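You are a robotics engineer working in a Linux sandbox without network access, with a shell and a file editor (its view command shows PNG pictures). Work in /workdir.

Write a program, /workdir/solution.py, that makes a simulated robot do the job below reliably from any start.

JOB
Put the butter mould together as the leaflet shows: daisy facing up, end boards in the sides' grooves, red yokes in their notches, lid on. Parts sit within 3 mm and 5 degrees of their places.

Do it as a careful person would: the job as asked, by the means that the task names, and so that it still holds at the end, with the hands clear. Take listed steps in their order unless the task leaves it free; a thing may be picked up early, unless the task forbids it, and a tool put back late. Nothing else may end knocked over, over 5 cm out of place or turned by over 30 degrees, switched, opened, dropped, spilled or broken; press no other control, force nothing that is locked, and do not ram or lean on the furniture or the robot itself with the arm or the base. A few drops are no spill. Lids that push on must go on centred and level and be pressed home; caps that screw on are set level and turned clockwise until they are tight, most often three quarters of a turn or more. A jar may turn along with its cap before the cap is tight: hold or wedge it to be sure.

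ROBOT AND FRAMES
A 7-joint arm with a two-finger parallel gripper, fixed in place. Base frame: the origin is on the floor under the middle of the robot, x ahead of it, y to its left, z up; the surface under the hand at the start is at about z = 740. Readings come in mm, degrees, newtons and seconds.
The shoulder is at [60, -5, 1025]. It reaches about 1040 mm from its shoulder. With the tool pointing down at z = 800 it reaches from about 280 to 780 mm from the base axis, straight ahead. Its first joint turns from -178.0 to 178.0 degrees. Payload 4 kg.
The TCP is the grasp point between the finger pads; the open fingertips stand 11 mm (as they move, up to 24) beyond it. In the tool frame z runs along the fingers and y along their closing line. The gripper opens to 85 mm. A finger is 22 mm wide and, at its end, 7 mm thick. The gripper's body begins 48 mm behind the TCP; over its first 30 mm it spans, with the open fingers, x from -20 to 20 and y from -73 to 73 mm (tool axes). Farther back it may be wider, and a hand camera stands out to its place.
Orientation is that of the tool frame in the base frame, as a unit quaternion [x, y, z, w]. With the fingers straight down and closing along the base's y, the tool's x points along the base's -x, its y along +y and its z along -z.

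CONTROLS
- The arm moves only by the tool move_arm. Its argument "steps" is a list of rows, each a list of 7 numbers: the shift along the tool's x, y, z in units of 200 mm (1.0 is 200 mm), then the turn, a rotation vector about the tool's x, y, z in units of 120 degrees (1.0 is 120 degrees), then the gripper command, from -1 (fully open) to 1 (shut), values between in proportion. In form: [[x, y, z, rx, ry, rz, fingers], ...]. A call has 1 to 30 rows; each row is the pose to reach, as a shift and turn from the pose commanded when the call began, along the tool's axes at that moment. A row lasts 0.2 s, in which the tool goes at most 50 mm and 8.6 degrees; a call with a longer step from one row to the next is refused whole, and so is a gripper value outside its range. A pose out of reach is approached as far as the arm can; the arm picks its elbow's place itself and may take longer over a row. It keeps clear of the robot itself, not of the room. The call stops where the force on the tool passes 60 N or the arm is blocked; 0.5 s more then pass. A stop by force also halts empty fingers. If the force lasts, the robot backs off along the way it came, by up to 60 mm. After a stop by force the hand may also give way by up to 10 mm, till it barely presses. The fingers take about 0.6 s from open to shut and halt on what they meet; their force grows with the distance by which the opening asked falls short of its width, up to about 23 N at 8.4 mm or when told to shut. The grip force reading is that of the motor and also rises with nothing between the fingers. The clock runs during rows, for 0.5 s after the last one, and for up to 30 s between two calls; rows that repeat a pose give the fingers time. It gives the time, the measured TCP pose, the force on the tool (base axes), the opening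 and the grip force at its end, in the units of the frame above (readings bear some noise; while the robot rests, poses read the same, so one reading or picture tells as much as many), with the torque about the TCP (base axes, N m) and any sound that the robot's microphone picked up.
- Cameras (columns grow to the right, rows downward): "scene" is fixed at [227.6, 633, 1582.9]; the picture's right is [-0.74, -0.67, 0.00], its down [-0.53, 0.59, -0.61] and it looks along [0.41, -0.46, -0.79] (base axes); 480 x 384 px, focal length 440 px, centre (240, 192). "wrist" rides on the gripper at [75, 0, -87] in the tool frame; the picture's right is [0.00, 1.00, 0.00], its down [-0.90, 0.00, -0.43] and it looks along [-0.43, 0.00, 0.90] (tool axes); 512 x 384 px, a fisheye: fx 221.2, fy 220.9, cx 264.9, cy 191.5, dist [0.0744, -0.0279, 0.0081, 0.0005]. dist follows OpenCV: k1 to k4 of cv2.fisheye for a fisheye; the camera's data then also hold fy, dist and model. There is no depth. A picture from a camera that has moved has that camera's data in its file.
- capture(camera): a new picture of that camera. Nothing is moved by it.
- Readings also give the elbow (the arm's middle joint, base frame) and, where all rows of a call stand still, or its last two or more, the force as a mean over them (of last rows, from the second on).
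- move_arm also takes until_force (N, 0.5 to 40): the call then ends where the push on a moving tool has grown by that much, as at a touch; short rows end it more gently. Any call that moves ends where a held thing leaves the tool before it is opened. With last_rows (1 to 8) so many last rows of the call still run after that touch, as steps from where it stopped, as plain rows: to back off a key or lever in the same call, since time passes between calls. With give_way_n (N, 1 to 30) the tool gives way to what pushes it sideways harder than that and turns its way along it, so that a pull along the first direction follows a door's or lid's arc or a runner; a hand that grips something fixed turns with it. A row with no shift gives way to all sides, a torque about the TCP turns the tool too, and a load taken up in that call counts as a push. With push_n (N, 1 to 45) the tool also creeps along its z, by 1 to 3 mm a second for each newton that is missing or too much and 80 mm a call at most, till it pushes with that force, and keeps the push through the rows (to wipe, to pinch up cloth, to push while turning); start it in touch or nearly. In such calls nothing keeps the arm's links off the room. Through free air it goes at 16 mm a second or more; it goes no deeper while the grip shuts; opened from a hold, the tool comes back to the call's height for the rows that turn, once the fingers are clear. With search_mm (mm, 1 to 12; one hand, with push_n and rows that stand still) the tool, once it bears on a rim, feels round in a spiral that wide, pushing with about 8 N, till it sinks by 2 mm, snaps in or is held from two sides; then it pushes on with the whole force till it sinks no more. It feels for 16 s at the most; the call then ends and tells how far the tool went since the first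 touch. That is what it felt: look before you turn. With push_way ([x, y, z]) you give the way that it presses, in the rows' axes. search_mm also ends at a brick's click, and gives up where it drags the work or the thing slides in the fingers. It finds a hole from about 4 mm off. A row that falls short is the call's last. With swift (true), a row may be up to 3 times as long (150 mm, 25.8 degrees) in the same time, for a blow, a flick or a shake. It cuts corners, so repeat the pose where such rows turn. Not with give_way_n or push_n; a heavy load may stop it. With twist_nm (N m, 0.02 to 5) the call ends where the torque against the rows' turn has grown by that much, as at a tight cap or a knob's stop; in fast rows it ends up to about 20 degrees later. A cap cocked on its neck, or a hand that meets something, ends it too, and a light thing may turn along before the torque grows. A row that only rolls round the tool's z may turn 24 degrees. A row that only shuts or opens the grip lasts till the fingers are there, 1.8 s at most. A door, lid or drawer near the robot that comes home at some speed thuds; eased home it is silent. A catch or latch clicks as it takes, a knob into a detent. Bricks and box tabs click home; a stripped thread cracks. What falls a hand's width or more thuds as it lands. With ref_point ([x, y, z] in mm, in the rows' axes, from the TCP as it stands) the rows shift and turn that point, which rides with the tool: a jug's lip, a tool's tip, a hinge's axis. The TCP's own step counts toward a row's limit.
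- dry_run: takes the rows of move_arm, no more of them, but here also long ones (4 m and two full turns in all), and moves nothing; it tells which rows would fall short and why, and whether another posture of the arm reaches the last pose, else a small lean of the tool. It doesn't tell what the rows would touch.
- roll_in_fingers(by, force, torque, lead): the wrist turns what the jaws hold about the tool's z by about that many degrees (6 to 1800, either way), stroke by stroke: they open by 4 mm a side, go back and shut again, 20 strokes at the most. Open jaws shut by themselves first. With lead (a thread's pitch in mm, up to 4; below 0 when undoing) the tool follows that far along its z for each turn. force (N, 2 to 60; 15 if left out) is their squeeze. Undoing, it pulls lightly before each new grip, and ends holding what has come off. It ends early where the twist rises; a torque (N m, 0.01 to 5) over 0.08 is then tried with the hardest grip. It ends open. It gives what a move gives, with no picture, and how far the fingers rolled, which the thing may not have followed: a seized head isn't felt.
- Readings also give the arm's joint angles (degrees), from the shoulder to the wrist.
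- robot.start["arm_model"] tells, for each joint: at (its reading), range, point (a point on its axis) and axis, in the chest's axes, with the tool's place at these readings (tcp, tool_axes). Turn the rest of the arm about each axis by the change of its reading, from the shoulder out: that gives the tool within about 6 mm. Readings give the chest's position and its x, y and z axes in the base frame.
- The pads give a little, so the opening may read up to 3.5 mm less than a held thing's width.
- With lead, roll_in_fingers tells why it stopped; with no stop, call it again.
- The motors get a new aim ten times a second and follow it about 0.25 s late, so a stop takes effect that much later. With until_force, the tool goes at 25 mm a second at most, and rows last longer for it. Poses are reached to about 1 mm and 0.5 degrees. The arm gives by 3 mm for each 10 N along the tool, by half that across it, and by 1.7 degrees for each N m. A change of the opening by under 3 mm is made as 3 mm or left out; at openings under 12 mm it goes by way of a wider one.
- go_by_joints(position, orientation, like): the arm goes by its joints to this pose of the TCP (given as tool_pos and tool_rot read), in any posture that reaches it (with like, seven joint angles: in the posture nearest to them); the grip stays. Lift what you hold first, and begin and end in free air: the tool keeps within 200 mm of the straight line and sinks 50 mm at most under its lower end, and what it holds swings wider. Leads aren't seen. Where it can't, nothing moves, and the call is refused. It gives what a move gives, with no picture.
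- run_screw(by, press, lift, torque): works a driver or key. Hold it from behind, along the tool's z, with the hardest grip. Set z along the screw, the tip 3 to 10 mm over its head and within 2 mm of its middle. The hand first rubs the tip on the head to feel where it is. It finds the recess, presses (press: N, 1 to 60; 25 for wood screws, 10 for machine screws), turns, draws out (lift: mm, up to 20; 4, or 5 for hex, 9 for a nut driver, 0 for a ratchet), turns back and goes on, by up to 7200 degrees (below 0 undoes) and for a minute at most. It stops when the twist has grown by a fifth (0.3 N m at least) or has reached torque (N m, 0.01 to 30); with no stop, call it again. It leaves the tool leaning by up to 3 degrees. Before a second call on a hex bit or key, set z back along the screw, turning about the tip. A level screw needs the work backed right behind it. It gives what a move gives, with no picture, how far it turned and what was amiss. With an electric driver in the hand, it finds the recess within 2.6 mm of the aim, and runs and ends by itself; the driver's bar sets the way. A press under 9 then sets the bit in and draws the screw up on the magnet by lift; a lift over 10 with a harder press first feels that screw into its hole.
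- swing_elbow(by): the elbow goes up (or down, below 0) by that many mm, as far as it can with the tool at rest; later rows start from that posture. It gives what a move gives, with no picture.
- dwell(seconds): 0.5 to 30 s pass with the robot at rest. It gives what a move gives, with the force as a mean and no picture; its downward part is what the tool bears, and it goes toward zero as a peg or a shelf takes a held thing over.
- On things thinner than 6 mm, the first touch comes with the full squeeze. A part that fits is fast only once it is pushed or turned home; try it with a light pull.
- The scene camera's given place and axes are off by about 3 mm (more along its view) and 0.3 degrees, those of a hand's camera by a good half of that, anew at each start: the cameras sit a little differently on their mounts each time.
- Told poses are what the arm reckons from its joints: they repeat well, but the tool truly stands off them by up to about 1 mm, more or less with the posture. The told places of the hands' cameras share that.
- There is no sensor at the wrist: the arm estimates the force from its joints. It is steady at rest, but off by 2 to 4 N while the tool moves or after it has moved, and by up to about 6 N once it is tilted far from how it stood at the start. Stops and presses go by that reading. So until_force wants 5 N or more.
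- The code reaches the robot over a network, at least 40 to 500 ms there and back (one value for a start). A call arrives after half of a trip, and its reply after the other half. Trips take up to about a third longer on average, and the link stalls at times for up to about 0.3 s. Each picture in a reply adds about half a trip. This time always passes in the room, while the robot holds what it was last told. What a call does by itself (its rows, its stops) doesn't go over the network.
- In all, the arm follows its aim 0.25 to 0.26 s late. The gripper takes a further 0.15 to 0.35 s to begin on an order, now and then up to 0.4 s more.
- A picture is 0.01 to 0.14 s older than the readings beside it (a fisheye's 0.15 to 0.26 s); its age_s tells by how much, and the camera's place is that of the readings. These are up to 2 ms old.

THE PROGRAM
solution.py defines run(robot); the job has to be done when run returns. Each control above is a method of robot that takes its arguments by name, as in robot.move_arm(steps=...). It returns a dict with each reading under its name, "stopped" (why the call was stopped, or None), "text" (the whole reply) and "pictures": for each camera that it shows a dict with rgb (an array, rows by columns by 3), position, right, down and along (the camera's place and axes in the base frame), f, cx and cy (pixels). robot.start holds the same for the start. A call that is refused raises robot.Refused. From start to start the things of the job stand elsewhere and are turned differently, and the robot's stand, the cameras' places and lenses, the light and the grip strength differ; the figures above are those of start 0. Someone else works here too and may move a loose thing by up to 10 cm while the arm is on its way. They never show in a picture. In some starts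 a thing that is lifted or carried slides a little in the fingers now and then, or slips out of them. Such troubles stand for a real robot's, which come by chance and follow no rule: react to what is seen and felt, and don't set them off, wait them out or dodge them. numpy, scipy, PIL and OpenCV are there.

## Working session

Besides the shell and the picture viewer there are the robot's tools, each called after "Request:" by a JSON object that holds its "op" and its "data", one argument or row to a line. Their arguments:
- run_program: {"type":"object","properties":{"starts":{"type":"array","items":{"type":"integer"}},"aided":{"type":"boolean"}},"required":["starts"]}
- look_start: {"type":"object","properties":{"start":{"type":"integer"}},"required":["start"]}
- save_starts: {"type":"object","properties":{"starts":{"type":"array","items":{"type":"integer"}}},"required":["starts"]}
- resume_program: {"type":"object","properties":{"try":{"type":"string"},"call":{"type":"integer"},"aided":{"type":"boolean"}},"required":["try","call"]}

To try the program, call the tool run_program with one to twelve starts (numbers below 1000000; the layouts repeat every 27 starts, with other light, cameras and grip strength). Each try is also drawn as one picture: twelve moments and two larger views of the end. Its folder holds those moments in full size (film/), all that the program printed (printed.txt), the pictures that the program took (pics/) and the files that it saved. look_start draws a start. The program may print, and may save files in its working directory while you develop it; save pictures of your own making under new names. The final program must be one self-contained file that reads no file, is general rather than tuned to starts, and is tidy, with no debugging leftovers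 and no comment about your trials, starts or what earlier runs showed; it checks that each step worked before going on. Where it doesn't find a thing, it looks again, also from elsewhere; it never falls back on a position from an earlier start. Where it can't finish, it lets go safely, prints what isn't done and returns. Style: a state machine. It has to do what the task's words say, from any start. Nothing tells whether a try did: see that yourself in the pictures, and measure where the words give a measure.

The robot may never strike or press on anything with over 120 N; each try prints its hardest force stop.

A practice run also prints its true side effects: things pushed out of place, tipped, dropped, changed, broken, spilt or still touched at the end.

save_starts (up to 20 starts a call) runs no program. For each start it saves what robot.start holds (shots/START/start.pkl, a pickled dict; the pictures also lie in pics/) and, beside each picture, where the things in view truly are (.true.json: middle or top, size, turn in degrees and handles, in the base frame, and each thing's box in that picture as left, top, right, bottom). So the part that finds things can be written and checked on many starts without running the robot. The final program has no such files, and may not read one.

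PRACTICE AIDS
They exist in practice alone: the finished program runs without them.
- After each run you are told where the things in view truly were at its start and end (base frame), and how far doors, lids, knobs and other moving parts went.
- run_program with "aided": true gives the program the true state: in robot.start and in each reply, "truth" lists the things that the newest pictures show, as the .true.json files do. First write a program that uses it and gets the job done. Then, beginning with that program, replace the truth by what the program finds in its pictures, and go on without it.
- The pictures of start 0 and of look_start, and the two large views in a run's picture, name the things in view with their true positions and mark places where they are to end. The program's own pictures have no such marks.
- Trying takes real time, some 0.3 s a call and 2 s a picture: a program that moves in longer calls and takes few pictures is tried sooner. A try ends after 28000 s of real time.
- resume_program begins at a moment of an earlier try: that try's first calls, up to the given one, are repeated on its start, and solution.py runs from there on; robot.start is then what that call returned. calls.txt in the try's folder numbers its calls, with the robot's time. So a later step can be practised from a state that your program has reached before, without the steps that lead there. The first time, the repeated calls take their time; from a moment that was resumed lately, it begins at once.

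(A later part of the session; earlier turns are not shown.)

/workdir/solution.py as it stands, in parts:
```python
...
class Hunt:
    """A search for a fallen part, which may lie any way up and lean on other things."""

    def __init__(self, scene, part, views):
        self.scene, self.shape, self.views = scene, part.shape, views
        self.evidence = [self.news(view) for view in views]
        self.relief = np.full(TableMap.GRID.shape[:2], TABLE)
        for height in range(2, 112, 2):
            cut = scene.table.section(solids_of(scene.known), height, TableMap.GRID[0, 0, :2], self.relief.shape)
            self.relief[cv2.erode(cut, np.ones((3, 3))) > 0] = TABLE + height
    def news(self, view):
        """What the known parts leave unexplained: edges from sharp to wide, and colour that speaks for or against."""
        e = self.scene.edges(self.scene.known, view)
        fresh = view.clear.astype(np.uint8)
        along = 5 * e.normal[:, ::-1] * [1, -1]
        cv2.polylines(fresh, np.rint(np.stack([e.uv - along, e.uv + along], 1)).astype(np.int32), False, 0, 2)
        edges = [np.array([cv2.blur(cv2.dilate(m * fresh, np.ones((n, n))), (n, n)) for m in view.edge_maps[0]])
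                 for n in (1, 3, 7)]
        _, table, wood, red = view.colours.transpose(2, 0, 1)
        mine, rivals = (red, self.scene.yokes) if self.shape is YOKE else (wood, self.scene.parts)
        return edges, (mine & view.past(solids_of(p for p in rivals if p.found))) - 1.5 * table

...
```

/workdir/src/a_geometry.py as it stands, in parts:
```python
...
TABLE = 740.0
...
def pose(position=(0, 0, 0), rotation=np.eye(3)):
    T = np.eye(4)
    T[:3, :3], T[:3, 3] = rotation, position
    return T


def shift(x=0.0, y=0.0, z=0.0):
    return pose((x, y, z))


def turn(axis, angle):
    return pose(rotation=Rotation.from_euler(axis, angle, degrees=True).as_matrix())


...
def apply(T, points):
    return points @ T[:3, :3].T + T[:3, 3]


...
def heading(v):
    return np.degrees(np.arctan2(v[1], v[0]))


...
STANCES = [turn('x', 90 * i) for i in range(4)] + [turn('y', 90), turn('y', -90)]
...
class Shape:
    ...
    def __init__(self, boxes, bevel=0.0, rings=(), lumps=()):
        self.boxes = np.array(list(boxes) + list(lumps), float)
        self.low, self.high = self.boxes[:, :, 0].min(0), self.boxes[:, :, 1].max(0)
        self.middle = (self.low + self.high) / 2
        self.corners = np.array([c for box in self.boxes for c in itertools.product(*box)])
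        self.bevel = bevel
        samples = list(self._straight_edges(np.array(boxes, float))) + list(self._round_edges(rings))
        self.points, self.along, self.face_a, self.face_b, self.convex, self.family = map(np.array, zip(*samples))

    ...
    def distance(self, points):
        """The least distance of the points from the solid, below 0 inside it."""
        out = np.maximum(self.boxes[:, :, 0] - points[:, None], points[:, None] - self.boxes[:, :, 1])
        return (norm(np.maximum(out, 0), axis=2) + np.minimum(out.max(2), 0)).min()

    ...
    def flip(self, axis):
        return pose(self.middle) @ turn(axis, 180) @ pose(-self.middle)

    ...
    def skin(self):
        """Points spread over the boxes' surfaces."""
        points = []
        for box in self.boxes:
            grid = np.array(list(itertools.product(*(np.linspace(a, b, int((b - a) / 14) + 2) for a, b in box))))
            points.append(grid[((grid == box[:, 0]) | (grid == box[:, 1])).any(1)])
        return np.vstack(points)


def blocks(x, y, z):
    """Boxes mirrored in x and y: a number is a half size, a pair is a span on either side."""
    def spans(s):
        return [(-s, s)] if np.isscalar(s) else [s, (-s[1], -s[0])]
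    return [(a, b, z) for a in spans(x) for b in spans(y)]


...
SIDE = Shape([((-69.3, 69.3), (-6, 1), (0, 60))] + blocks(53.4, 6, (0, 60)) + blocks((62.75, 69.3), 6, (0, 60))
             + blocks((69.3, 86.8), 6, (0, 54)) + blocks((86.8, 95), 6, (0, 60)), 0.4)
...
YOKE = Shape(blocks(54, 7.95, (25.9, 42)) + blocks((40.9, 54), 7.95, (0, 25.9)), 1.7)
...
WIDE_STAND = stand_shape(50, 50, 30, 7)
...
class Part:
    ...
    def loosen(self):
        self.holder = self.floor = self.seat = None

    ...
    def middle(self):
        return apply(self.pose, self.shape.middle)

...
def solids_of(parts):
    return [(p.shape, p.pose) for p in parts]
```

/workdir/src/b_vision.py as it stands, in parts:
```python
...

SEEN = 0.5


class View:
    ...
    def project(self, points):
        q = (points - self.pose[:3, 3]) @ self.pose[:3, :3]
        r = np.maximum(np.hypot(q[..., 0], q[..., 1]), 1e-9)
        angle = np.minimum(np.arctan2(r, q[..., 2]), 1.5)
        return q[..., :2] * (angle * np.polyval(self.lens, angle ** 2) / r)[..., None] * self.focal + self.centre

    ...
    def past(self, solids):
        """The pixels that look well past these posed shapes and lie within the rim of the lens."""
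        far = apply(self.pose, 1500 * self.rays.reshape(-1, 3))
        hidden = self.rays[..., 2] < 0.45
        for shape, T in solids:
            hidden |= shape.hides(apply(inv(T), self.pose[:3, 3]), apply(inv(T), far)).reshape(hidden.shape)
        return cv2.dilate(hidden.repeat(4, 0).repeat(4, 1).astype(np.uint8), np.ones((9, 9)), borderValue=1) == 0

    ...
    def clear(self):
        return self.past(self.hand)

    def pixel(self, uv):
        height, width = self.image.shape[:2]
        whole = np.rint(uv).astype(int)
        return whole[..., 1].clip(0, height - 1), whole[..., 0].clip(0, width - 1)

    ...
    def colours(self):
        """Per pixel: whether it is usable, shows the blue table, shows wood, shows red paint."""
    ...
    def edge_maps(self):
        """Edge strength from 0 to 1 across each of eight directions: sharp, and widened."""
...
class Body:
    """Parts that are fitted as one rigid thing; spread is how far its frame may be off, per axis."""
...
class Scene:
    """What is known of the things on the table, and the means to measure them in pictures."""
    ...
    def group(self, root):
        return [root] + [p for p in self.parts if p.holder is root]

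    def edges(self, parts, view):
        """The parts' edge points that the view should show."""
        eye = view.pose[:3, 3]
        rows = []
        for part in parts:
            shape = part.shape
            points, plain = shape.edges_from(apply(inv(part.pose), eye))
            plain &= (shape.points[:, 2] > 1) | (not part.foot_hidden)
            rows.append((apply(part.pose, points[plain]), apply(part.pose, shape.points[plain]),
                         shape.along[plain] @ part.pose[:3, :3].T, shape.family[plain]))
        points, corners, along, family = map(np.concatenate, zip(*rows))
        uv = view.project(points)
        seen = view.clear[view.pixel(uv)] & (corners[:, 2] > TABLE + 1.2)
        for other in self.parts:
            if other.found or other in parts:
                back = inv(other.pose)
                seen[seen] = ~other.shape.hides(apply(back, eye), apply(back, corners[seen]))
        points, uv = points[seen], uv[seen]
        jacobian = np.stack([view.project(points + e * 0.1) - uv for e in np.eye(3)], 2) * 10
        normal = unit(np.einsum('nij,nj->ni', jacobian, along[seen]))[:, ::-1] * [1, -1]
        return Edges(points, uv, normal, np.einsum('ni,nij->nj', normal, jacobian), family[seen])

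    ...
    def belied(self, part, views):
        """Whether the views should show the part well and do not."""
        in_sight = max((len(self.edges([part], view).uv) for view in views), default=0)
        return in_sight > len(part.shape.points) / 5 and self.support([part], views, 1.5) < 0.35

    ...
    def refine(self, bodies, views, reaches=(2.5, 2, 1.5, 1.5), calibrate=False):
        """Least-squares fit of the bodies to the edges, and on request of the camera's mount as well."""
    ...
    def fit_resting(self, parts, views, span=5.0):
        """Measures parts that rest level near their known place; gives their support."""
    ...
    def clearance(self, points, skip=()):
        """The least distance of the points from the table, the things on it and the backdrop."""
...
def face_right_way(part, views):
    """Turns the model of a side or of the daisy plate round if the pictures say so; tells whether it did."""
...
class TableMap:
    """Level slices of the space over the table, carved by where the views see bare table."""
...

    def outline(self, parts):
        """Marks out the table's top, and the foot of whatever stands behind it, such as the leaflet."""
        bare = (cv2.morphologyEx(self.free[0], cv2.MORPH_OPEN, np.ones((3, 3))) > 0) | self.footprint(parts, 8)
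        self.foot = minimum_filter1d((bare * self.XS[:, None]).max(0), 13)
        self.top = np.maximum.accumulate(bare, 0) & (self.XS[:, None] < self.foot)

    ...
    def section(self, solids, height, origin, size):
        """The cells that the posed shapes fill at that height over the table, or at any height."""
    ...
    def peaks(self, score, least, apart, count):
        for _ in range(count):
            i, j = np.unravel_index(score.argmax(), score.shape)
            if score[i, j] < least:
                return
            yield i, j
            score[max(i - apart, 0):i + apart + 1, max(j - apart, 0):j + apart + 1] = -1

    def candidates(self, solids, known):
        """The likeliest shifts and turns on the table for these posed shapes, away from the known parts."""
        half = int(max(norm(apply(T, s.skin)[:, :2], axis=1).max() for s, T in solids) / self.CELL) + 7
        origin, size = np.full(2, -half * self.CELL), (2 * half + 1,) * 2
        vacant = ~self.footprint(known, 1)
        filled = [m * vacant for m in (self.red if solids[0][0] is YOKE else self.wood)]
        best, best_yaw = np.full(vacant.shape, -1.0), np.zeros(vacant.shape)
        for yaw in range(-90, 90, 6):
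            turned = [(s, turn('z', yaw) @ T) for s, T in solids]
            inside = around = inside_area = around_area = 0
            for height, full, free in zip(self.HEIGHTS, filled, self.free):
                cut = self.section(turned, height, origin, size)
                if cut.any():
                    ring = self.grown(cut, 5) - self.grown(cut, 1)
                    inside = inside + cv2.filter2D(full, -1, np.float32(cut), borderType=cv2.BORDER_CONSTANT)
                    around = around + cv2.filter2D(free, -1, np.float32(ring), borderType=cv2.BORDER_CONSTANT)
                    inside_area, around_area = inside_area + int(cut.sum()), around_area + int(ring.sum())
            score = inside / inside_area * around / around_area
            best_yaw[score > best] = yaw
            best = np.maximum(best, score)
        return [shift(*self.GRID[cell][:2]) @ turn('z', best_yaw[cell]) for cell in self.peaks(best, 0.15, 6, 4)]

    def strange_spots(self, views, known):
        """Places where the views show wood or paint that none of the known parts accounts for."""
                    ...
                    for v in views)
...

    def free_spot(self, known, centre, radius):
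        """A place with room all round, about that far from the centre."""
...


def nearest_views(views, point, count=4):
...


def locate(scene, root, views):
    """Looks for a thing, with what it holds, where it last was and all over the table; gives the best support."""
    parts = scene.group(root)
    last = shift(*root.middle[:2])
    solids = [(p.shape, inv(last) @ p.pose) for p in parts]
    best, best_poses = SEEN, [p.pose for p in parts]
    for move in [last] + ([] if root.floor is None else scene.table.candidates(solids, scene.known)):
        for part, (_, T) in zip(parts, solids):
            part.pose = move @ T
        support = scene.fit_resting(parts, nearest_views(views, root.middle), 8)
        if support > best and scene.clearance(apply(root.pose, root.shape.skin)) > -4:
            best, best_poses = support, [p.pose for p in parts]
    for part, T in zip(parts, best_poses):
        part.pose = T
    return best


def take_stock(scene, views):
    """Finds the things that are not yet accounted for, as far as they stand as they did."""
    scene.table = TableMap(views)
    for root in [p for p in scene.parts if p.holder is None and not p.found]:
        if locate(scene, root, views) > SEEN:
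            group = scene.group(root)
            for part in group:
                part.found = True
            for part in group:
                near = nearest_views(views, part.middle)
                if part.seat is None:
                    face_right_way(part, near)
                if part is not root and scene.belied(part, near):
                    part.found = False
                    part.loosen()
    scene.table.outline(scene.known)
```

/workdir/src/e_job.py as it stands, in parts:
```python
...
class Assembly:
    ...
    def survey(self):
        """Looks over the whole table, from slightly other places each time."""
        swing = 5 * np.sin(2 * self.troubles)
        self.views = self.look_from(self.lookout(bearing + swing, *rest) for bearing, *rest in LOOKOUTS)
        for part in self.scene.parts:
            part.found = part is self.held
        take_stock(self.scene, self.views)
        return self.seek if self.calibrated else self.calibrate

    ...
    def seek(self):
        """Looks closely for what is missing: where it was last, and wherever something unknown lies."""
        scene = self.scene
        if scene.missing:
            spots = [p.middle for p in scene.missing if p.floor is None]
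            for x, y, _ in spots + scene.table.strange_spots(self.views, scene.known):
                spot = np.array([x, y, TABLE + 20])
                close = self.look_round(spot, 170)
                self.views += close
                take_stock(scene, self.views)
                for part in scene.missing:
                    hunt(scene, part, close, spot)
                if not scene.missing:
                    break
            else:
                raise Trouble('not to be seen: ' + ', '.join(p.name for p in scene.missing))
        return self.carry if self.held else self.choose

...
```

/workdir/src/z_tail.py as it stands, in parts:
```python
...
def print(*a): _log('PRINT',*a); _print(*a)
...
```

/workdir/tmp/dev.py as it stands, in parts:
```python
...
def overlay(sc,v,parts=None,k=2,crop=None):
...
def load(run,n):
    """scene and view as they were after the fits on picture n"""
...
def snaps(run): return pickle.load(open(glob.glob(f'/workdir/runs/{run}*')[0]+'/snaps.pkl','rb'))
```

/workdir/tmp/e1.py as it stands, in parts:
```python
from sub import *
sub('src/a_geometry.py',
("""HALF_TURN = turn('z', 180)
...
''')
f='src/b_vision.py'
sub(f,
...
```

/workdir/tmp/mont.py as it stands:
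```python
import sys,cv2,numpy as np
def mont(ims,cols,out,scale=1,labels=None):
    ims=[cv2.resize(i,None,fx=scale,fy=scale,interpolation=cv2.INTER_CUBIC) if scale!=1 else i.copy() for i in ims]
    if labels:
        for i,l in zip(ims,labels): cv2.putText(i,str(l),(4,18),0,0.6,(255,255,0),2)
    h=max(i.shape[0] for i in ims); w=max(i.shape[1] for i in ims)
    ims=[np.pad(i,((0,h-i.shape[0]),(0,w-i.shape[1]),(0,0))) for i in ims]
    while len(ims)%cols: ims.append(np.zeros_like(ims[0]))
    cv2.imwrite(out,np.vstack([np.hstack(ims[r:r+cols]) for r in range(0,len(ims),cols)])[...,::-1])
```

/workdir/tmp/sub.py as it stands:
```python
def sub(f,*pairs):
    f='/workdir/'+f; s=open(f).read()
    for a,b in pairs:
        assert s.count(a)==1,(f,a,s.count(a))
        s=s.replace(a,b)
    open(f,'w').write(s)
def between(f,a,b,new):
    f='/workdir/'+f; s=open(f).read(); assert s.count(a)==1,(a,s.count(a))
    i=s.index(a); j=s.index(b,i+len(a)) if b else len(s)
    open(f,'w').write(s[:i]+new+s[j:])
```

View /workdir/tmp/o.png

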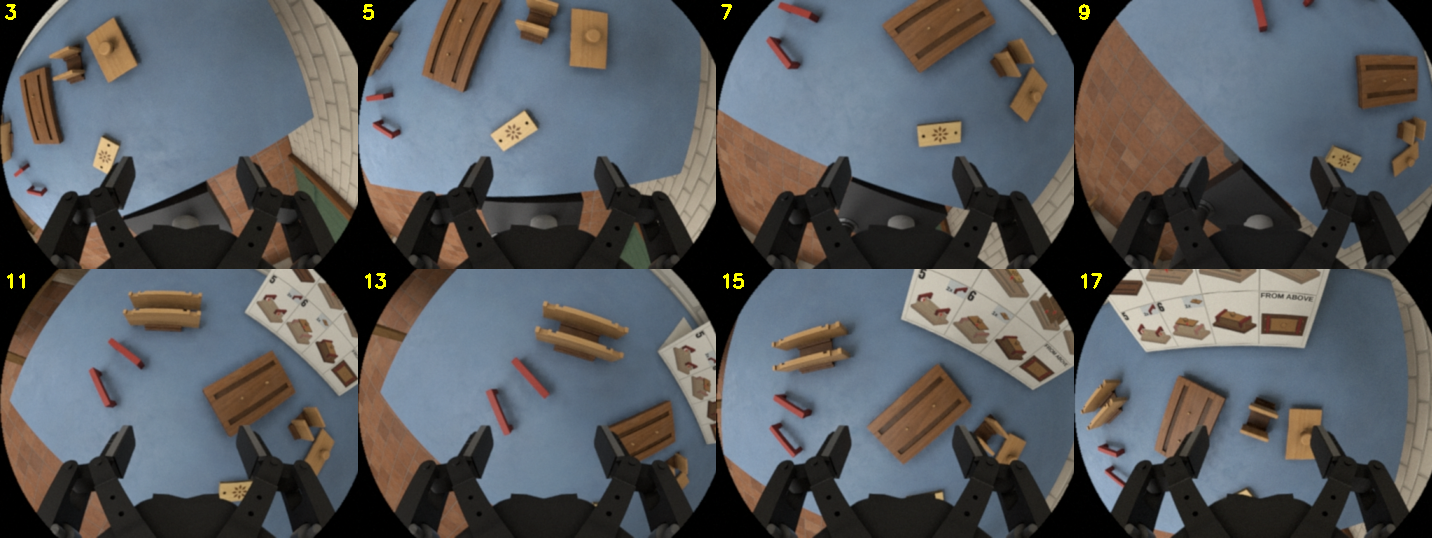

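```bash
cd /workdir/tmp; cat > t2.py <<'E'
from dev import *
run='016_start25'; V=[load(run,n)[1] for n in sorted(snaps(run))[:10]]
t=TableMap(V); ims=[]
T=shift(687,491,740)@turn('z',-61); sol=[(WIDE_STAND,T),(SIDE,T@shift(0,30,6)),(SIDE,T@shift(0,-30,6))]
for h,w,f in zip(t.HEIGHTS,t.wood,t.free):
    im=np.dstack([w*255,t.section(sol,h,t.GRID[0,0,:2],w.shape)*120,f*160]).astype(np.uint8)
    ims.append(cv2.resize(im[145:245,378:478],None,fx=2.5,fy=2.5,interpolation=0))
mont(ims,5,'o.png',1,list(t.HEIGHTS))
E
python3 t2.py
```

```text
(no output)
```

View /workdir/tmp/o.png

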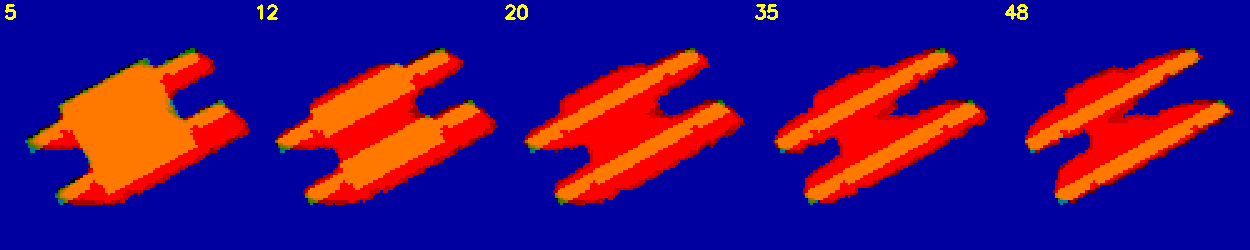

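```bash
cd /workdir/tmp; python3 - <<'E'
from sub import *
sub('src/b_vision.py',("score = inside / inside_area * around / around_area","score = (inside / inside_area) ** 4 * (0.25 + around / around_area)"),("self.peaks(best, 0.15, 6, 4)","self.peaks(best, 0.05, 6, 4)"))
E
cat > t3.py <<'E'
from dev import *
import time
for run in sys.argv[1:]:
    V=[load(run,n)[1] for n in sorted(snaps(run))[:10]]
    for v in V: v.pose=v.told
    sc=Scene(); L={}; f=sc.fit_resting
    def g(parts,*a):
        r=f(parts,*a); L.setdefault(sc.parts.index(parts[0]),[]).append(int(100*r)); return r
    sc.fit_resting=g; t=time.time(); take_stock(sc,V)
    print(run,[l[1:] for l in L.values()],[p.name for p in sc.parts if not p.found],round(time.time()-t),[s[:2] for s in sc.table.strange_spots(V,sc.known)],sc.table.free_spot(sc.known,np.array([60,0,0]),500))
E
python3 t3.py 016_start25 016_start22; python3 - <<'E'
from dev import *
for run in ('015_start21','015_start23','015_start26'):
    D={}
    for n,S in sorted(snaps(run).items()):
        if S['state'][0]=='drop': D.setdefault(S['state'][1],[]).append(n)
    print(run,D)
E
```

```text
016_start25 [[88, 13, 13, 17], [83, 1, 84, -20], [84, 80, -9, -17], [91, -5, 12, 19], [83, 84, -16, -18], [82, 89, 86, 29], [82, 44]] [] 21 [] [ 472.5 -282.5  740. ]
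016_start22 [[83, 68, 25, 8], [69, -4, 20, -14], [77, 61, 42, 14], [91, 14, -3, 9], [82, -6, -4, -34], [83, 80, 38, 26], [80]] [] 20 [] [ 502.5 -232.5  740. ]
015_start21 {3: [54, 56, 58, 60]}
015_start23 {8: [93, 95, 97, 99], 7: [113, 115, 117, 119], 10: [132, 134, 136, 138], 9: [152, 154, 156, 158], 4: [172, 174, 176, 178]}
015_start26 {5: [34, 36, 38, 40], 2: [54, 56, 58, 60], 3: [74, 76, 78, 80], 7: [94, 96, 98, 100], 8: [113, 115, 117, 119]}
```

```bash
cd /workdir/tmp; python3 - <<'E'
from sub import *
between('src/b_vision.py','def locate(','def take_stock','''def locate(scene, root, views):
    """Looks for a thing, with what it holds, where it last was and then all over the table; gives the support."""
    def places():
        yield last
        if root.floor is not None:
            yield from scene.table.candidates(solids, scene.known)

    parts, last = scene.group(root), shift(*root.middle[:2])
    solids = [(p.shape, inv(last) @ p.pose) for p in parts]
    best, best_poses = 0.0, [p.pose for p in parts]
    for place in places():
        for part, (_, T) in zip(parts, solids):
            part.pose = place @ T
        support = scene.fit_resting(parts, nearest_views(views, root.middle), 8)
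        if support > best and scene.clearance(apply(root.pose, root.shape.core)) > 0:
            best, best_poses = support, [p.pose for p in parts]
        if best > PLAIN:
            break
    for part, T in zip(parts, best_poses):
        part.pose = T
    return best


''')
sub('src/b_vision.py',("SEEN = 0.5\n","# The support from which a thing counts as seen, and from which there is no doubt of it.\nSEEN, PLAIN = 0.5, 0.75\n"))
sub('src/a_geometry.py',('''        return np.vstack(points)
''','''        return np.vstack(points)

    @cached_property
    def core(self):
        """Points spread through the solid, at least 3 mm under its surface."""
        spans = self.boxes + [3, -3]
        return np.array([p for box in spans
                         for p in itertools.product(*(np.linspace(a, b, int((b - a) / 14) + 3) for a, b in box))])
'''))
E
cat > ../src/b_zhunt.py <<'E'
class Hunt:
    """A search for a fallen part, which may lie any way up and lean on other things."""

    # Per round: how many guesses are kept, how far their offspring stray (mm), how wide the edges are drawn.
    ROUNDS = ([(400, 9, 2)] * 3 + [(200, 6, 2)] * 4 + [(100, 4, 2)] * 4 + [(60, 3, 1)] * 5 + [(30, 1.5, 1)] * 5
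              + [(12, 0.7, 0)] * 4)

    def __init__(self, scene, part, views):
        self.scene, self.part, self.shape, self.views = scene, part, part.shape, views
        self.evidence = [self.news(view) for view in views]
        self.relief = np.full(TableMap.GRID.shape[:2], TABLE)
        for height in range(2, 112, 2):
            cut = scene.table.section(solids_of(scene.known), height, TableMap.GRID[0, 0, :2], self.relief.shape)
            self.relief[cv2.erode(cut, np.ones((3, 3))) > 0] = TABLE + height

    def news(self, view):
        """What the known parts leave unexplained: edges from sharp to wide, and colour that speaks for or against."""
        e = self.scene.edges(self.scene.known, view)
        fresh = view.clear.astype(np.uint8)
        along = 5 * e.normal[:, ::-1] * [1, -1]
        cv2.polylines(fresh, np.rint(np.stack([e.uv - along, e.uv + along], 1)).astype(np.int32), False, 0, 2)
        edges = [np.array([cv2.blur(cv2.dilate(m * fresh, np.ones((n, n))), (n, n)) for m in view.edge_maps[0]])
                 for n in (1, 3, 7)]
        _, table, wood, red = view.colours.transpose(2, 0, 1)
        mine, rivals = (red, self.scene.yokes) if self.shape is YOKE else (wood, self.scene.parts)
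        return edges, (mine & view.past(solids_of(p for p in rivals if p.found))) - 1.5 * table

    def lacking(self, turns, middles):
        """By how much the part, so turned and placed, must rise to rest on what is under it."""
        points = (self.shape.skin[::len(self.shape.skin) // 120 + 1] - self.shape.middle) @ turns + middles[:, None]
        cells = np.rint((points - TableMap.GRID[0, 0])[..., :2] / TableMap.CELL).astype(int)
        cells = cells.clip(0, np.array(self.relief.shape) - 1)
        return (self.relief[cells[..., 0], cells[..., 1]] - points[..., 2]).max(1)

    def scores(self, turns, middles, level):
        shape = self.shape
        some = np.flatnonzero(shape.convex)
        some = some[np.linspace(0, len(some) - 1, (200, 120, 60)[level]).astype(int)]
        local = shape.points[some] - shape.middle
        points, along = local @ turns + middles[:, None], shape.along[some] @ turns
        core = (np.random.default_rng(0).permutation(shape.core)[:30] - shape.middle) @ turns + middles[:, None]
        total = 0
        for view, (edges, colour) in zip(self.views, self.evidence):
            uv = view.project(points)
            direction = np.rint(heading((view.project(points + along) - uv).T).T / 22.5 + 4).astype(int) % 8
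            eye = np.einsum('nij,nj->ni', turns, view.pose[:3, 3] - middles)
            facing = np.maximum(*(eye @ f.T - (local * f).sum(1) for f in (shape.face_a[some], shape.face_b[some]))) > 0
            total = total + (edges[level][(direction, *view.pixel(uv))] * facing).sum(1) / facing.sum(1).clip(1)
            total = total + CW * colour[view.pixel(view.project(core))].mean(1)
        return total / len(self.views) - 0.01 * (np.abs(self.lacking(turns, middles)) - 3).clip(0, 10)

    def guesses(self, spot, count):
        """Random ways to lie round the spot; some are like the part's last known pose."""
        random = self.scene.random
        tilts = random.normal(0, 20, (count, 3)) * [1, 1, 0] * (random.random((count, 1)) > 0.3)
        turns = (Rotation.from_rotvec(tilts, degrees=True) * Rotation.from_euler('z', random.uniform(0, 7, (count, 1)))
                 * Rotation.from_matrix(random.choice(STANCES, count)[:, :3, :3])).inv().as_matrix()
        middles = spot + random.normal(0, 45, (count, 3))
        few = count // 20
        turns[:few], middles[:few] = self.strayed(self.part.pose[None, :3, :3].transpose(0, 2, 1).repeat(few, 0),
                                                  np.tile(self.part.middle, (few, 1)), 8)
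        middles[:, 2] += self.lacking(turns, middles)
        return turns, middles

    def strayed(self, turns, middles, spread):
        count, size = len(turns), self.shape.high - self.shape.middle
        steps = self.scene.random.normal(0, spread, (count, 6)) * (self.scene.random.random((count, 6)) < 0.6)
        swings = Rotation.from_rotvec(steps[:, 3:] / np.sqrt(size @ size - size ** 2)).as_matrix()
        return swings @ turns, middles + np.einsum('ni,nij->nj', steps[:, :3], turns)

    def likeliest(self, spot):
        """Poses that lie well on the pictures: many guesses are bred and thinned out, round by round."""
        batches = [self.guesses(spot, 4000) for _ in range(12)]
        scores = np.concatenate([self.scores(*batch, 2) for batch in batches])
        turns, middles = map(np.concatenate, zip(*batches))
        for keep, spread, level in self.ROUNDS:
            kept = np.argsort(-scores)[:keep]
            parents = turns[kept], middles[kept]
            turns, middles = self.strayed(*(p.repeat(24, 0) for p in parents), spread)
            middles[1::2, 2] += self.lacking(turns[1::2], middles[1::2])
            turns[::24], middles[::24] = parents
            scores = self.scores(turns, middles, level)
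            best = scores.reshape(keep, 24).argmax(1) + 24 * np.arange(keep)
            turns, middles, scores = turns[best], middles[best], scores[best]
        self.last = scores
        return [pose(middle, R.T) @ pose(-self.shape.middle) for R, middle in zip(turns, middles)]

    def find(self, spot):
        """Puts the part's model where the pictures show the part, if they do."""
        scene, part, shape = self.scene, self.part, self.shape
        best, best_pose = 0, part.pose
        for guess in self.likeliest(spot):
            for T in [guess] + [guess @ shape.flip(axis) for axis in 'xyz']:
                part.pose = T
                scene.refine([Body([part], (3,) * 6, pose(part.middle))], self.views, (3, 2, 1.5, 1.5))
                support = scene.support([part], self.views) + 0.01 * part.pose[2, 2]
                if support > best and scene.clearance(apply(part.pose, shape.core)) > 0:
                    best, best_pose = support, part.pose
        part.pose = best_pose
        return best


CW = 0.3
def hunt(scene, part, views, spot):
    pass


E
cat > t4.py <<'E'
from dev import *
import time
ims=[]
for run in sys.argv[1:]:
    D={}; fixed={}
    for n,S in sorted(snaps(run).items()):
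        if S['state'][0]=='drop': D.setdefault(S['state'][1],[]).append(n)
    for i,ns in D.items():
        V=[load(run,n)[1] for n in ns]; sc,_,S=load(run,ns[-1]); part=sc.parts[i]
        for k,T in fixed.items(): sc.parts[k].pose=T; sc.parts[k].found=True; sc.parts[k].loosen()
        sc.table=TableMap(V); part.pose=pose(S['state'][2]-part.middle)@part.pose
        for r in sc.known:
            if r.holder is None and norm(r.middle-part.middle)<200:
                if r.floor is not None: r.floor=TABLE
                sc.fit_resting(sc.group(r),V,5)
        t=time.time(); h=Hunt(sc,part,V); s=h.find(S['state'][2]); face=face_right_way(part,V)
        tr=min([t for n in ns for t in snaps(run)[n]['truth'] if part.name[:3] in t['name'] and 'stand' not in t['name']],key=lambda t:norm(t['centre']-part.middle))
        print(run,i,part.name,'sup %.2f'%s,np.sort(h.last)[[-1,-3,0]],'err',part.middle-tr['centre'],'tilt',tr['tilt'],round(np.degrees(np.arccos(part.pose[2,2]))),'off',round(norm((part.middle-S['state'][2])[:2])),face,round(time.time()-t),[p.name for p in sc.known if norm(p.middle-part.middle)<150 and (setattr(part,'found',True) or sc.belied(p,V))],flush=True)
        fixed[i]=part.pose; part.found=True
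        for v in V[1:3]:
            u,w=v.project(part.middle).astype(int).clip(90,[422,294]); ims.append(overlay(sc,v,[part],1.4,(w-90,w+90,u-90,u+90))[:250,:250])
mont(ims,6,'o.png',1,list(range(len(ims))))
E
python3 t4.py 015_start21 015_start23 015_start26
```

```text
015_start21 3 side sup 0.87 [0.5  0.49 0.47] err [0.16 0.36 0.17] tilt 90 91 off 29 False 8 ['side']
015_start23 8 end board sup 0.47 [0.32 0.31 0.29] err [-62.56 -28.06 -28.5 ] tilt 44 17 off 71 False 7 ['side']
015_start23 7 end board sup 0.93 [0.68 0.67 0.65] err [ 0.47 -0.85 -0.27] tilt 0 0 off 5 False 6 []
015_start23 10 yoke sup 0.00 [0.58 0.58 0.51] err [-13.1  -0.  -46. ] tilt 27 0 off 0 False 7 ['side']
015_start23 9 yoke sup 0.83 [0.74 0.73 0.71] err [ 0.45 -0.23 -0.29] tilt 15 14 off 19 False 7 ['side', 'yoke']
015_start23 4 lid sup 0.88 [1.07 1.07 1.06] err [-0.76 -0.64 -0.26] tilt 0 0 off 2 False 7 []
015_start26 5 daisy plate sup 0.93 [0.61 0.61 0.59] err [ 0.14 -0.97  1.05] tilt 15 15 off 7 False 7 []
015_start26 2 side sup 0.80 [0.41 0.4  0.39] err [ 0.45 -1.24 -0.3 ] tilt 90 93 off 37 False 8 []
015_start26 3 side sup 0.84 [0.49 0.48 0.47] err [-0.07 -0.41  0.1 ] tilt 0 0 off 3 False 8 []
015_start26 7 end board sup 0.92 [1.02 1.02 1.01] err [ 0.08 -0.53  0.5 ] tilt 90 88 off 116 False 6 []
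015_start26 8 end board sup 0.83 [0.8  0.79 0.78] err [ 0.57 -0.45  1.08] tilt 90 90 off 94 False 7 []
```

View /workdir/tmp/o.png

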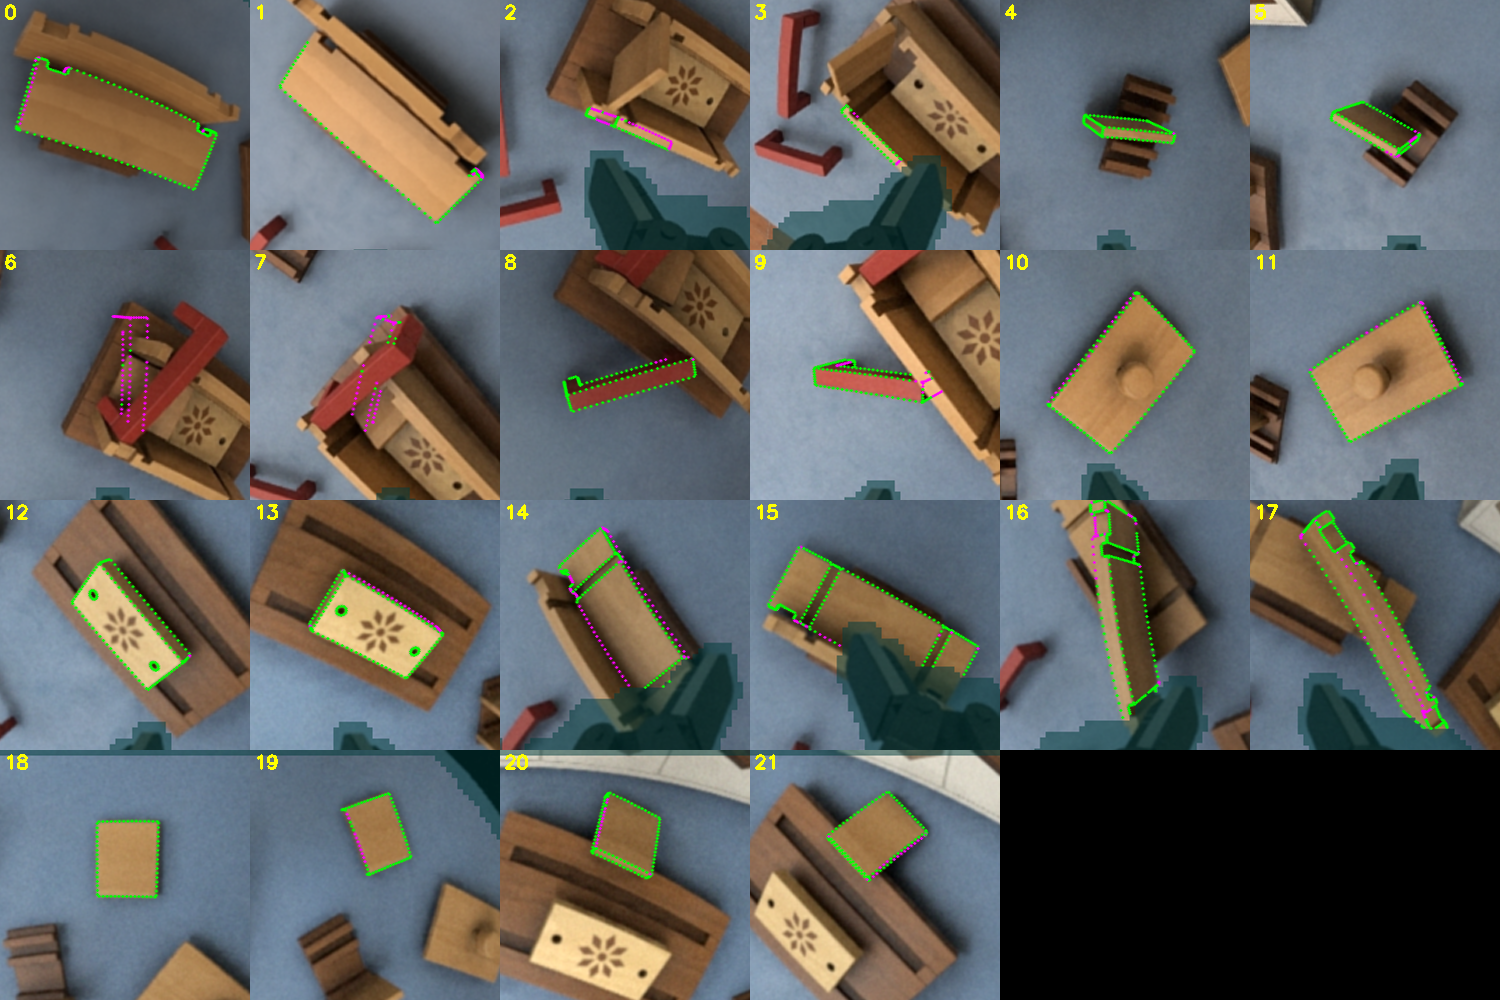

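```bash
cd /workdir/tmp; python3 - <<'E'
from sub import *
between('src/b_vision.py','def take_stock(',None,'''def take_stock(scene, views, held):
    """Finds all the things that lie as they did, wherever they may have been moved to."""
    scene.table = TableMap(views)
    for part in scene.parts:
        part.found = part is held
    for root in [p for p in scene.parts if p.holder is None and p is not held]:
        if locate(scene, root, views) > SEEN:
            group = scene.group(root)
            for part in group:
                part.found = True
            for part in group:
                near = nearest_views(views, part.middle)
                if part.seat is None:
                    face_right_way(part, near)
                if part is not root and scene.belied(part, near):
                    part.found = False
                    part.loosen()
    scene.table.outline(scene.known)


''')
between('src/b_zhunt.py','''        best, best_pose = 0, part.pose''',None,'''        best, best_pose = SEEN + 0.1, part.pose
        for guess in self.likeliest(spot):
            for T in [guess] + [guess @ shape.flip(axis) for axis in 'xyz']:
                part.pose = T
                scene.refine([Body([part], (3,) * 6, pose(part.middle))], self.views, (3, 2, 1.5, 1.5))
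                support = scene.support([part], self.views) + 0.01 * part.pose[2, 2]
                if support > best and scene.clearance(apply(part.pose, shape.core)) > 0:
                    best, best_pose = support, part.pose
        part.pose, part.found = best_pose, best > SEEN + 0.1
        if part.found:
            part.loosen()
            face_right_way(part, self.views)
        return best


''')
sub('src/e_job.py',('''        for part in self.scene.parts:
            part.found = part is self.held
        take_stock(self.scene, self.views)''','''        take_stock(self.scene, self.views, self.held)'''),
('''                take_stock(scene, self.views)
                for part in scene.missing:
                    hunt(scene, part, close, spot)''','''                take_stock(scene, self.views, self.held)
                for part in scene.missing if len(close) > 1 else ():
                    Hunt(scene, part, close).find(spot)'''))
E
cat > t4.py <<'E'
from dev import *
import time
ims=[]
for run in sys.argv[1:]:
    D={}; sc=None
    for n,S in sorted(snaps(run).items()):
        if S['state'][0]=='drop': D.setdefault(S['state'][1],[]).append(n)
    for i,ns in D.items():
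        V=[load(run,n)[1] for n in ns]; s2,_,S=load(run,ns[-1]); sc=sc or s2; part=sc.parts[i]; part.pose=s2.parts[i].pose; part.found=False; part.loosen()
        sc.table=TableMap(V); part.pose=pose(S['state'][2]-part.middle)@part.pose
        for r in sc.known:
            if r.holder is None and norm(r.middle-part.middle)<200: sc.fit_resting(sc.group(r),V,5)
        print([(p.name,round(sc.support([p],V,1.5),2),round(sc.support([p],V,1.5,0),2),round(max(len(sc.edges([p],v).uv) for v in V)/len(p.shape.points),2)) for p in sc.known if p.holder and norm(p.middle-part.middle)<150])
        for p in sc.known:
            if p.holder and norm(p.middle-part.middle)<150 and sc.belied(p,V): p.found=False; p.loosen()
        for part in sc.missing:
            t=time.time(); h=Hunt(sc,part,V); s=h.find(S['state'][2])
            tr=min([t for n in ns for t in snaps(run)[n]['truth'] if part.name[:3] in t['name'] and 'stand' not in t['name']],key=lambda t:norm(t['centre']-part.middle))
            print(run,i,part.name,'sup %.2f'%s,np.sort(h.last)[[-1,-3,0]],'err',part.middle-tr['centre'],'tilt',tr['tilt'],round(np.degrees(np.arccos(part.pose[2,2]))),flush=True)
E
python3 t4.py 015_start21 015_start23
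```

```text
[('side', 0.16, 0.24, 0.6)]Traceback (most recent call last):
  File "/workdir/tmp/t4.py", line 17, in <module>
    t=time.time(); h=Hunt(sc,part,V); s=h.find(S['state'][2])
                                        ~~~~~~^^^^^^^^^^^^^^^
  File "<string>", line 798, in find
  File "<string>", line 780, in likeliest
  File "<string>", line 755, in scores
NameError: name 'CW' is not defined
```

```bash
cd /workdir/tmp; sed -i 's/CW \* colour/0.3 * colour/' ../src/b_zhunt.py; python3 t4.py 015_start21 015_start23
```

```text
[('side', 0.16, 0.24, 0.6)]
015_start21 3 side sup 0.80 [0.62 0.62 0.6 ] err [-0.13  0.23  0.45] tilt 15 14
015_start21 3 side sup 0.85 [0.52 0.52 0.5 ] err [0.13 0.4  0.27] tilt 90 90
[('side', 0.25, 0.36, 0.53), ('side', 0.83, 0.87, 0.53), ('daisy plate', 0.79, 0.97, 0.64)]
015_start23 8 side sup 0.88 [0.43 0.42 0.42] err [ 0.83 -1.16  0.12] tilt 13 13
015_start23 8 end board sup 0.85 [0.33 0.32 0.2 ] err [ 1.08 -1.15  0.05] tilt 44 44
[]
015_start23 7 end board sup 0.92 [0.67 0.67 0.65] err [ 0.43 -0.82 -0.42] tilt 0 1
[('side', 0.85, 0.84, 0.43), ('daisy plate', 0.71, 0.91, 0.49)]
015_start23 10 yoke sup 0.60 [0.55 0.55 0.41] err [-13.1  -0.  -46. ] tilt 27 0
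[('side', 0.87, 0.88, 0.41), ('daisy plate', 0.65, 0.86, 0.62)]
015_start23 9 yoke sup 0.74 [0.62 0.61 0.59] err [-0.48 -0.63 -0.22] tilt 15 15
015_start23 9 yoke sup 0.60 [0.41 0.4  0.37] err [-13.1  -0.  -46. ] tilt 27 0
[]
015_start23 4 lid sup 0.88 [1.07 1.07 1.06] err [-0.77 -0.65 -0.26] tilt 0 0
015_start23 4 yoke sup 0.60 [0.13 0.13 0.11] err [-13.1  -0.  -46. ] tilt 27 0
```

```bash
cd /workdir/tmp; python3 - <<'E'
from sub import *
between('src/a_geometry.py','''    @cached_property
    def skin(self):''','def blocks(','''    def filling(self, pitch, inset=0.0):
        """Points spread through the solid, from its surface or from that far under it."""
        grids = [np.meshgrid(*(np.linspace(a, b, int((b - a) / pitch) + 2) for a, b in box))
                 for box in self.boxes + [inset, -inset]]
        return np.vstack([np.stack(grid, -1).reshape(-1, 3) for grid in grids])


''')
sub('src/a_geometry.py',('''        self.bevel = bevel
''','''        self.bevel, self.skin, self.core = bevel, self.filling(14), self.filling(9, 3)
'''))
between('src/b_zhunt.py','''        self.relief = np.full''','    def news','''        solid = np.vstack([apply(p.pose, p.shape.filling(1.6, 1)) for p in scene.known])
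        self.relief = np.full(TableMap.GRID.shape[:2], TABLE)
        np.maximum.at(self.relief, TableMap.cells(solid), solid[:, 2] + 1)

''')
between('src/b_zhunt.py','''        cells = np.rint((points - TableMap''','    def scores','''        return (self.relief[TableMap.cells(points)] - points[..., 2]).max(1)

''')
sub('src/b_vision.py',('''    def outline(self, parts):''','''    @classmethod
    def cells(cls, points):
        cells = np.rint((points - cls.GRID[0, 0]) / cls.CELL).astype(int)
        return cells[..., 0].clip(0, len(cls.XS) - 1), cells[..., 1].clip(0, len(cls.YS) - 1)

    def outline(self, parts):'''))
E
python3 t4.py 015_start23 | grep -v '^\['
```

```text
015_start23 8 side sup 0.60 [0.32 0.31 0.31] err [ 6.44 -2.16  0.24] tilt 13 0
015_start23 8 end board sup 0.60 [0.44 0.41 0.38] err [  6.9 -11.3 -58. ] tilt 44 0
015_start23 7 side sup 0.60 [0.36 0.26 0.25] err [ 6.44 -2.16  0.24] tilt 13 0
015_start23 7 end board sup 0.94 [0.67 0.66 0.62] err [ 0.46 -0.83 -0.54] tilt 0 0
015_start23 7 end board sup 0.60 [0.59 0.55 0.42] err [  6.9 -11.3 -58. ] tilt 44 0
015_start23 10 side sup 0.60 [0.31 0.31 0.3 ] err [ 6.44 -2.16  0.24] tilt 12 0
015_start23 10 end board sup 0.60 [0.39 0.39 0.36] err [ 10.9   5.7 -19. ] tilt 90 0
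015_start23 10 yoke sup 0.78 [0.75 0.75 0.73] err [ 0.77 -0.41  1.08] tilt 27 26
015_start23 9 side sup 0.69 [0.24 0.24 0.23] err [-1.14 -0.42  0.21] tilt 12 8
015_start23 9 end board sup 0.60 [0.37 0.37 0.35] err [ 10.9   5.7 -19. ] tilt 89 0
015_start23 9 yoke sup 0.60 [0.63 0.63 0.6 ] err [ -9.5  16.1 -14. ] tilt 15 0
015_start23 4 lid sup 0.88 [1.07 1.07 1.06] err [-0.8  -0.59 -0.22] tilt 0 0
015_start23 4 end board sup 0.60 [0.19 0.17 0.16] err [ 10.9   5.7 -19. ] tilt 89 0
015_start23 4 yoke sup 0.60 [0.14 0.12 0.11] err [ -9.5  16.1 -14. ] tilt 15 0
```

```bash
cd /workdir/tmp; python3 - <<'E'
from sub import *
sub('src/b_zhunt.py',('''solid[:, 2] + 1)
''','''solid[:, 2] + 1)
        self.relief = cv2.erode(self.relief, np.ones((3, 3)))
'''),("filling(1.6, 1)","filling(1.6)"),("solid[:, 2] + 1)","solid[:, 2])"))
E
(python3 t4.py 015_start23 | grep -v '^\[' > a.txt &  python3 t4.py 015_start21 015_start26 | grep -v '^\[' > b.txt; wait); cat a.txt b.txt
```

```text
015_start23 8 side sup 0.88 [0.39 0.39 0.38] err [ 0.62 -1.07  0.08] tilt 13 13
015_start23 8 end board sup 0.86 [0.35 0.34 0.33] err [ 1.1  -1.16  0.01] tilt 44 44
015_start23 7 end board sup 0.93 [0.68 0.67 0.61] err [ 0.45 -0.82 -0.53] tilt 0 1
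015_start23 10 yoke sup 0.60 [0.55 0.55 0.41] err [-13.1  -0.  -46. ] tilt 27 0
015_start23 9 yoke sup 0.80 [0.63 0.63 0.62] err [-0.11 -0.6  -0.17] tilt 15 15
015_start23 9 yoke sup 0.60 [0.45 0.44 0.43] err [-13.1  -0.  -46. ] tilt 27 0
015_start23 4 lid sup 0.88 [1.07 1.07 1.06] err [-0.78 -0.65 -0.26] tilt 0 0
015_start23 4 yoke sup 0.60 [0.13 0.12 0.11] err [-13.1  -0.  -46. ] tilt 27 0
015_start21 3 side sup 0.80 [0.56 0.56 0.55] err [-0.26  0.2   0.5 ] tilt 15 14
015_start21 3 side sup 0.86 [0.54 0.53 0.51] err [0.14 0.48 0.27] tilt 90 90
015_start26 5 daisy plate sup 0.93 [0.61 0.61 0.6 ] err [ 0.15 -0.99  1.07] tilt 15 15
015_start26 2 side sup 0.60 [0.37 0.36 0.35] err [ 23.1 -30.4  -2. ] tilt 90 0
015_start26 3 side sup 0.67 [0.48 0.48 0.47] err [ 0.31 -1.04 -0.51] tilt 90 90
015_start26 3 side sup 0.85 [0.52 0.52 0.51] err [-0.03 -0.43  0.1 ] tilt 0 0
015_start26 7 end board sup 0.93 [1.02 1.01 1.01] err [ 0.1  -0.52  0.49] tilt 90 88
015_start26 8 end board sup 0.83 [0.86 0.86 0.85] err [ 0.55 -0.43  1.01] tilt 90 90
```

```bash
cd /workdir/tmp; cat >> t4.py <<'E'
            if not part.found and part is sc.parts[i]:
                T0=part.pose
                for T in h.likeliest(S['state'][2])[:12:3]:
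                    part.pose=T; e=part.middle-tr['centre']; lack=h.lacking(T[None,:3,:3].transpose(0,2,1),part.middle[None])
                    sc.refine([Body([part], (3,) * 6, pose(part.middle))], V, (3, 2, 1.5, 1.5))
                    print('   ',e,lack,part.middle-tr['centre'],round(sc.support([part],V),2),[(p.name,round(d,1)) for p in sc.known for d in [p.shape.distance(apply(inv(p.pose)@part.pose,part.shape.core))] if d<3])
                part.pose=T0
E
(python3 t4.py 015_start23 | grep '^  ' > a.txt &  python3 t4.py 015_start26 | grep '^  ' > b.txt; wait); cat a.txt b.txt
```

```text
    [ 0.39 -1.33  2.18] [41.9] [ 0.79 -0.58  0.91] 0.78 [('end board', np.float64(-4.0))]
    [ 1.   -0.5  -0.64] [46.62] [ 0.8  -0.57  0.77] 0.77 [('end board', np.float64(-3.9))]
    [ 0.51 -1.01  2.64] [44.53] [ 0.82 -0.47  0.99] 0.79 [('end board', np.float64(-4.0))]
    [ 1.1  -3.25 -2.46] [52.59] [ 0.54 -3.09 -1.  ] 0.66 [('side', np.float64(2.5)), ('end board', np.float64(-3.8))]
    [ 0.89 -0.93  1.02] [-3.16] [ 0.32 -1.29  0.52] 0.72 [('wide stand', np.float64(2.4))]
    [ 1.93 -0.51 -3.96] [-1.13] [ 0.63 -1.02 -1.89] 0.6 [('wide stand', np.float64(-3.0)), ('side', np.float64(2.6))]
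    [ 2.32 -0.89 -2.83] [-1.96] [ 1.24 -1.45 -3.92] 0.58 [('wide stand', np.float64(-2.5))]
    [ 1.67 -0.41 -2.82] [-2.1] [ 0.44 -1.01 -1.39] 0.61 [('wide stand', np.float64(-2.7)), ('side', np.float64(2.7))]
```

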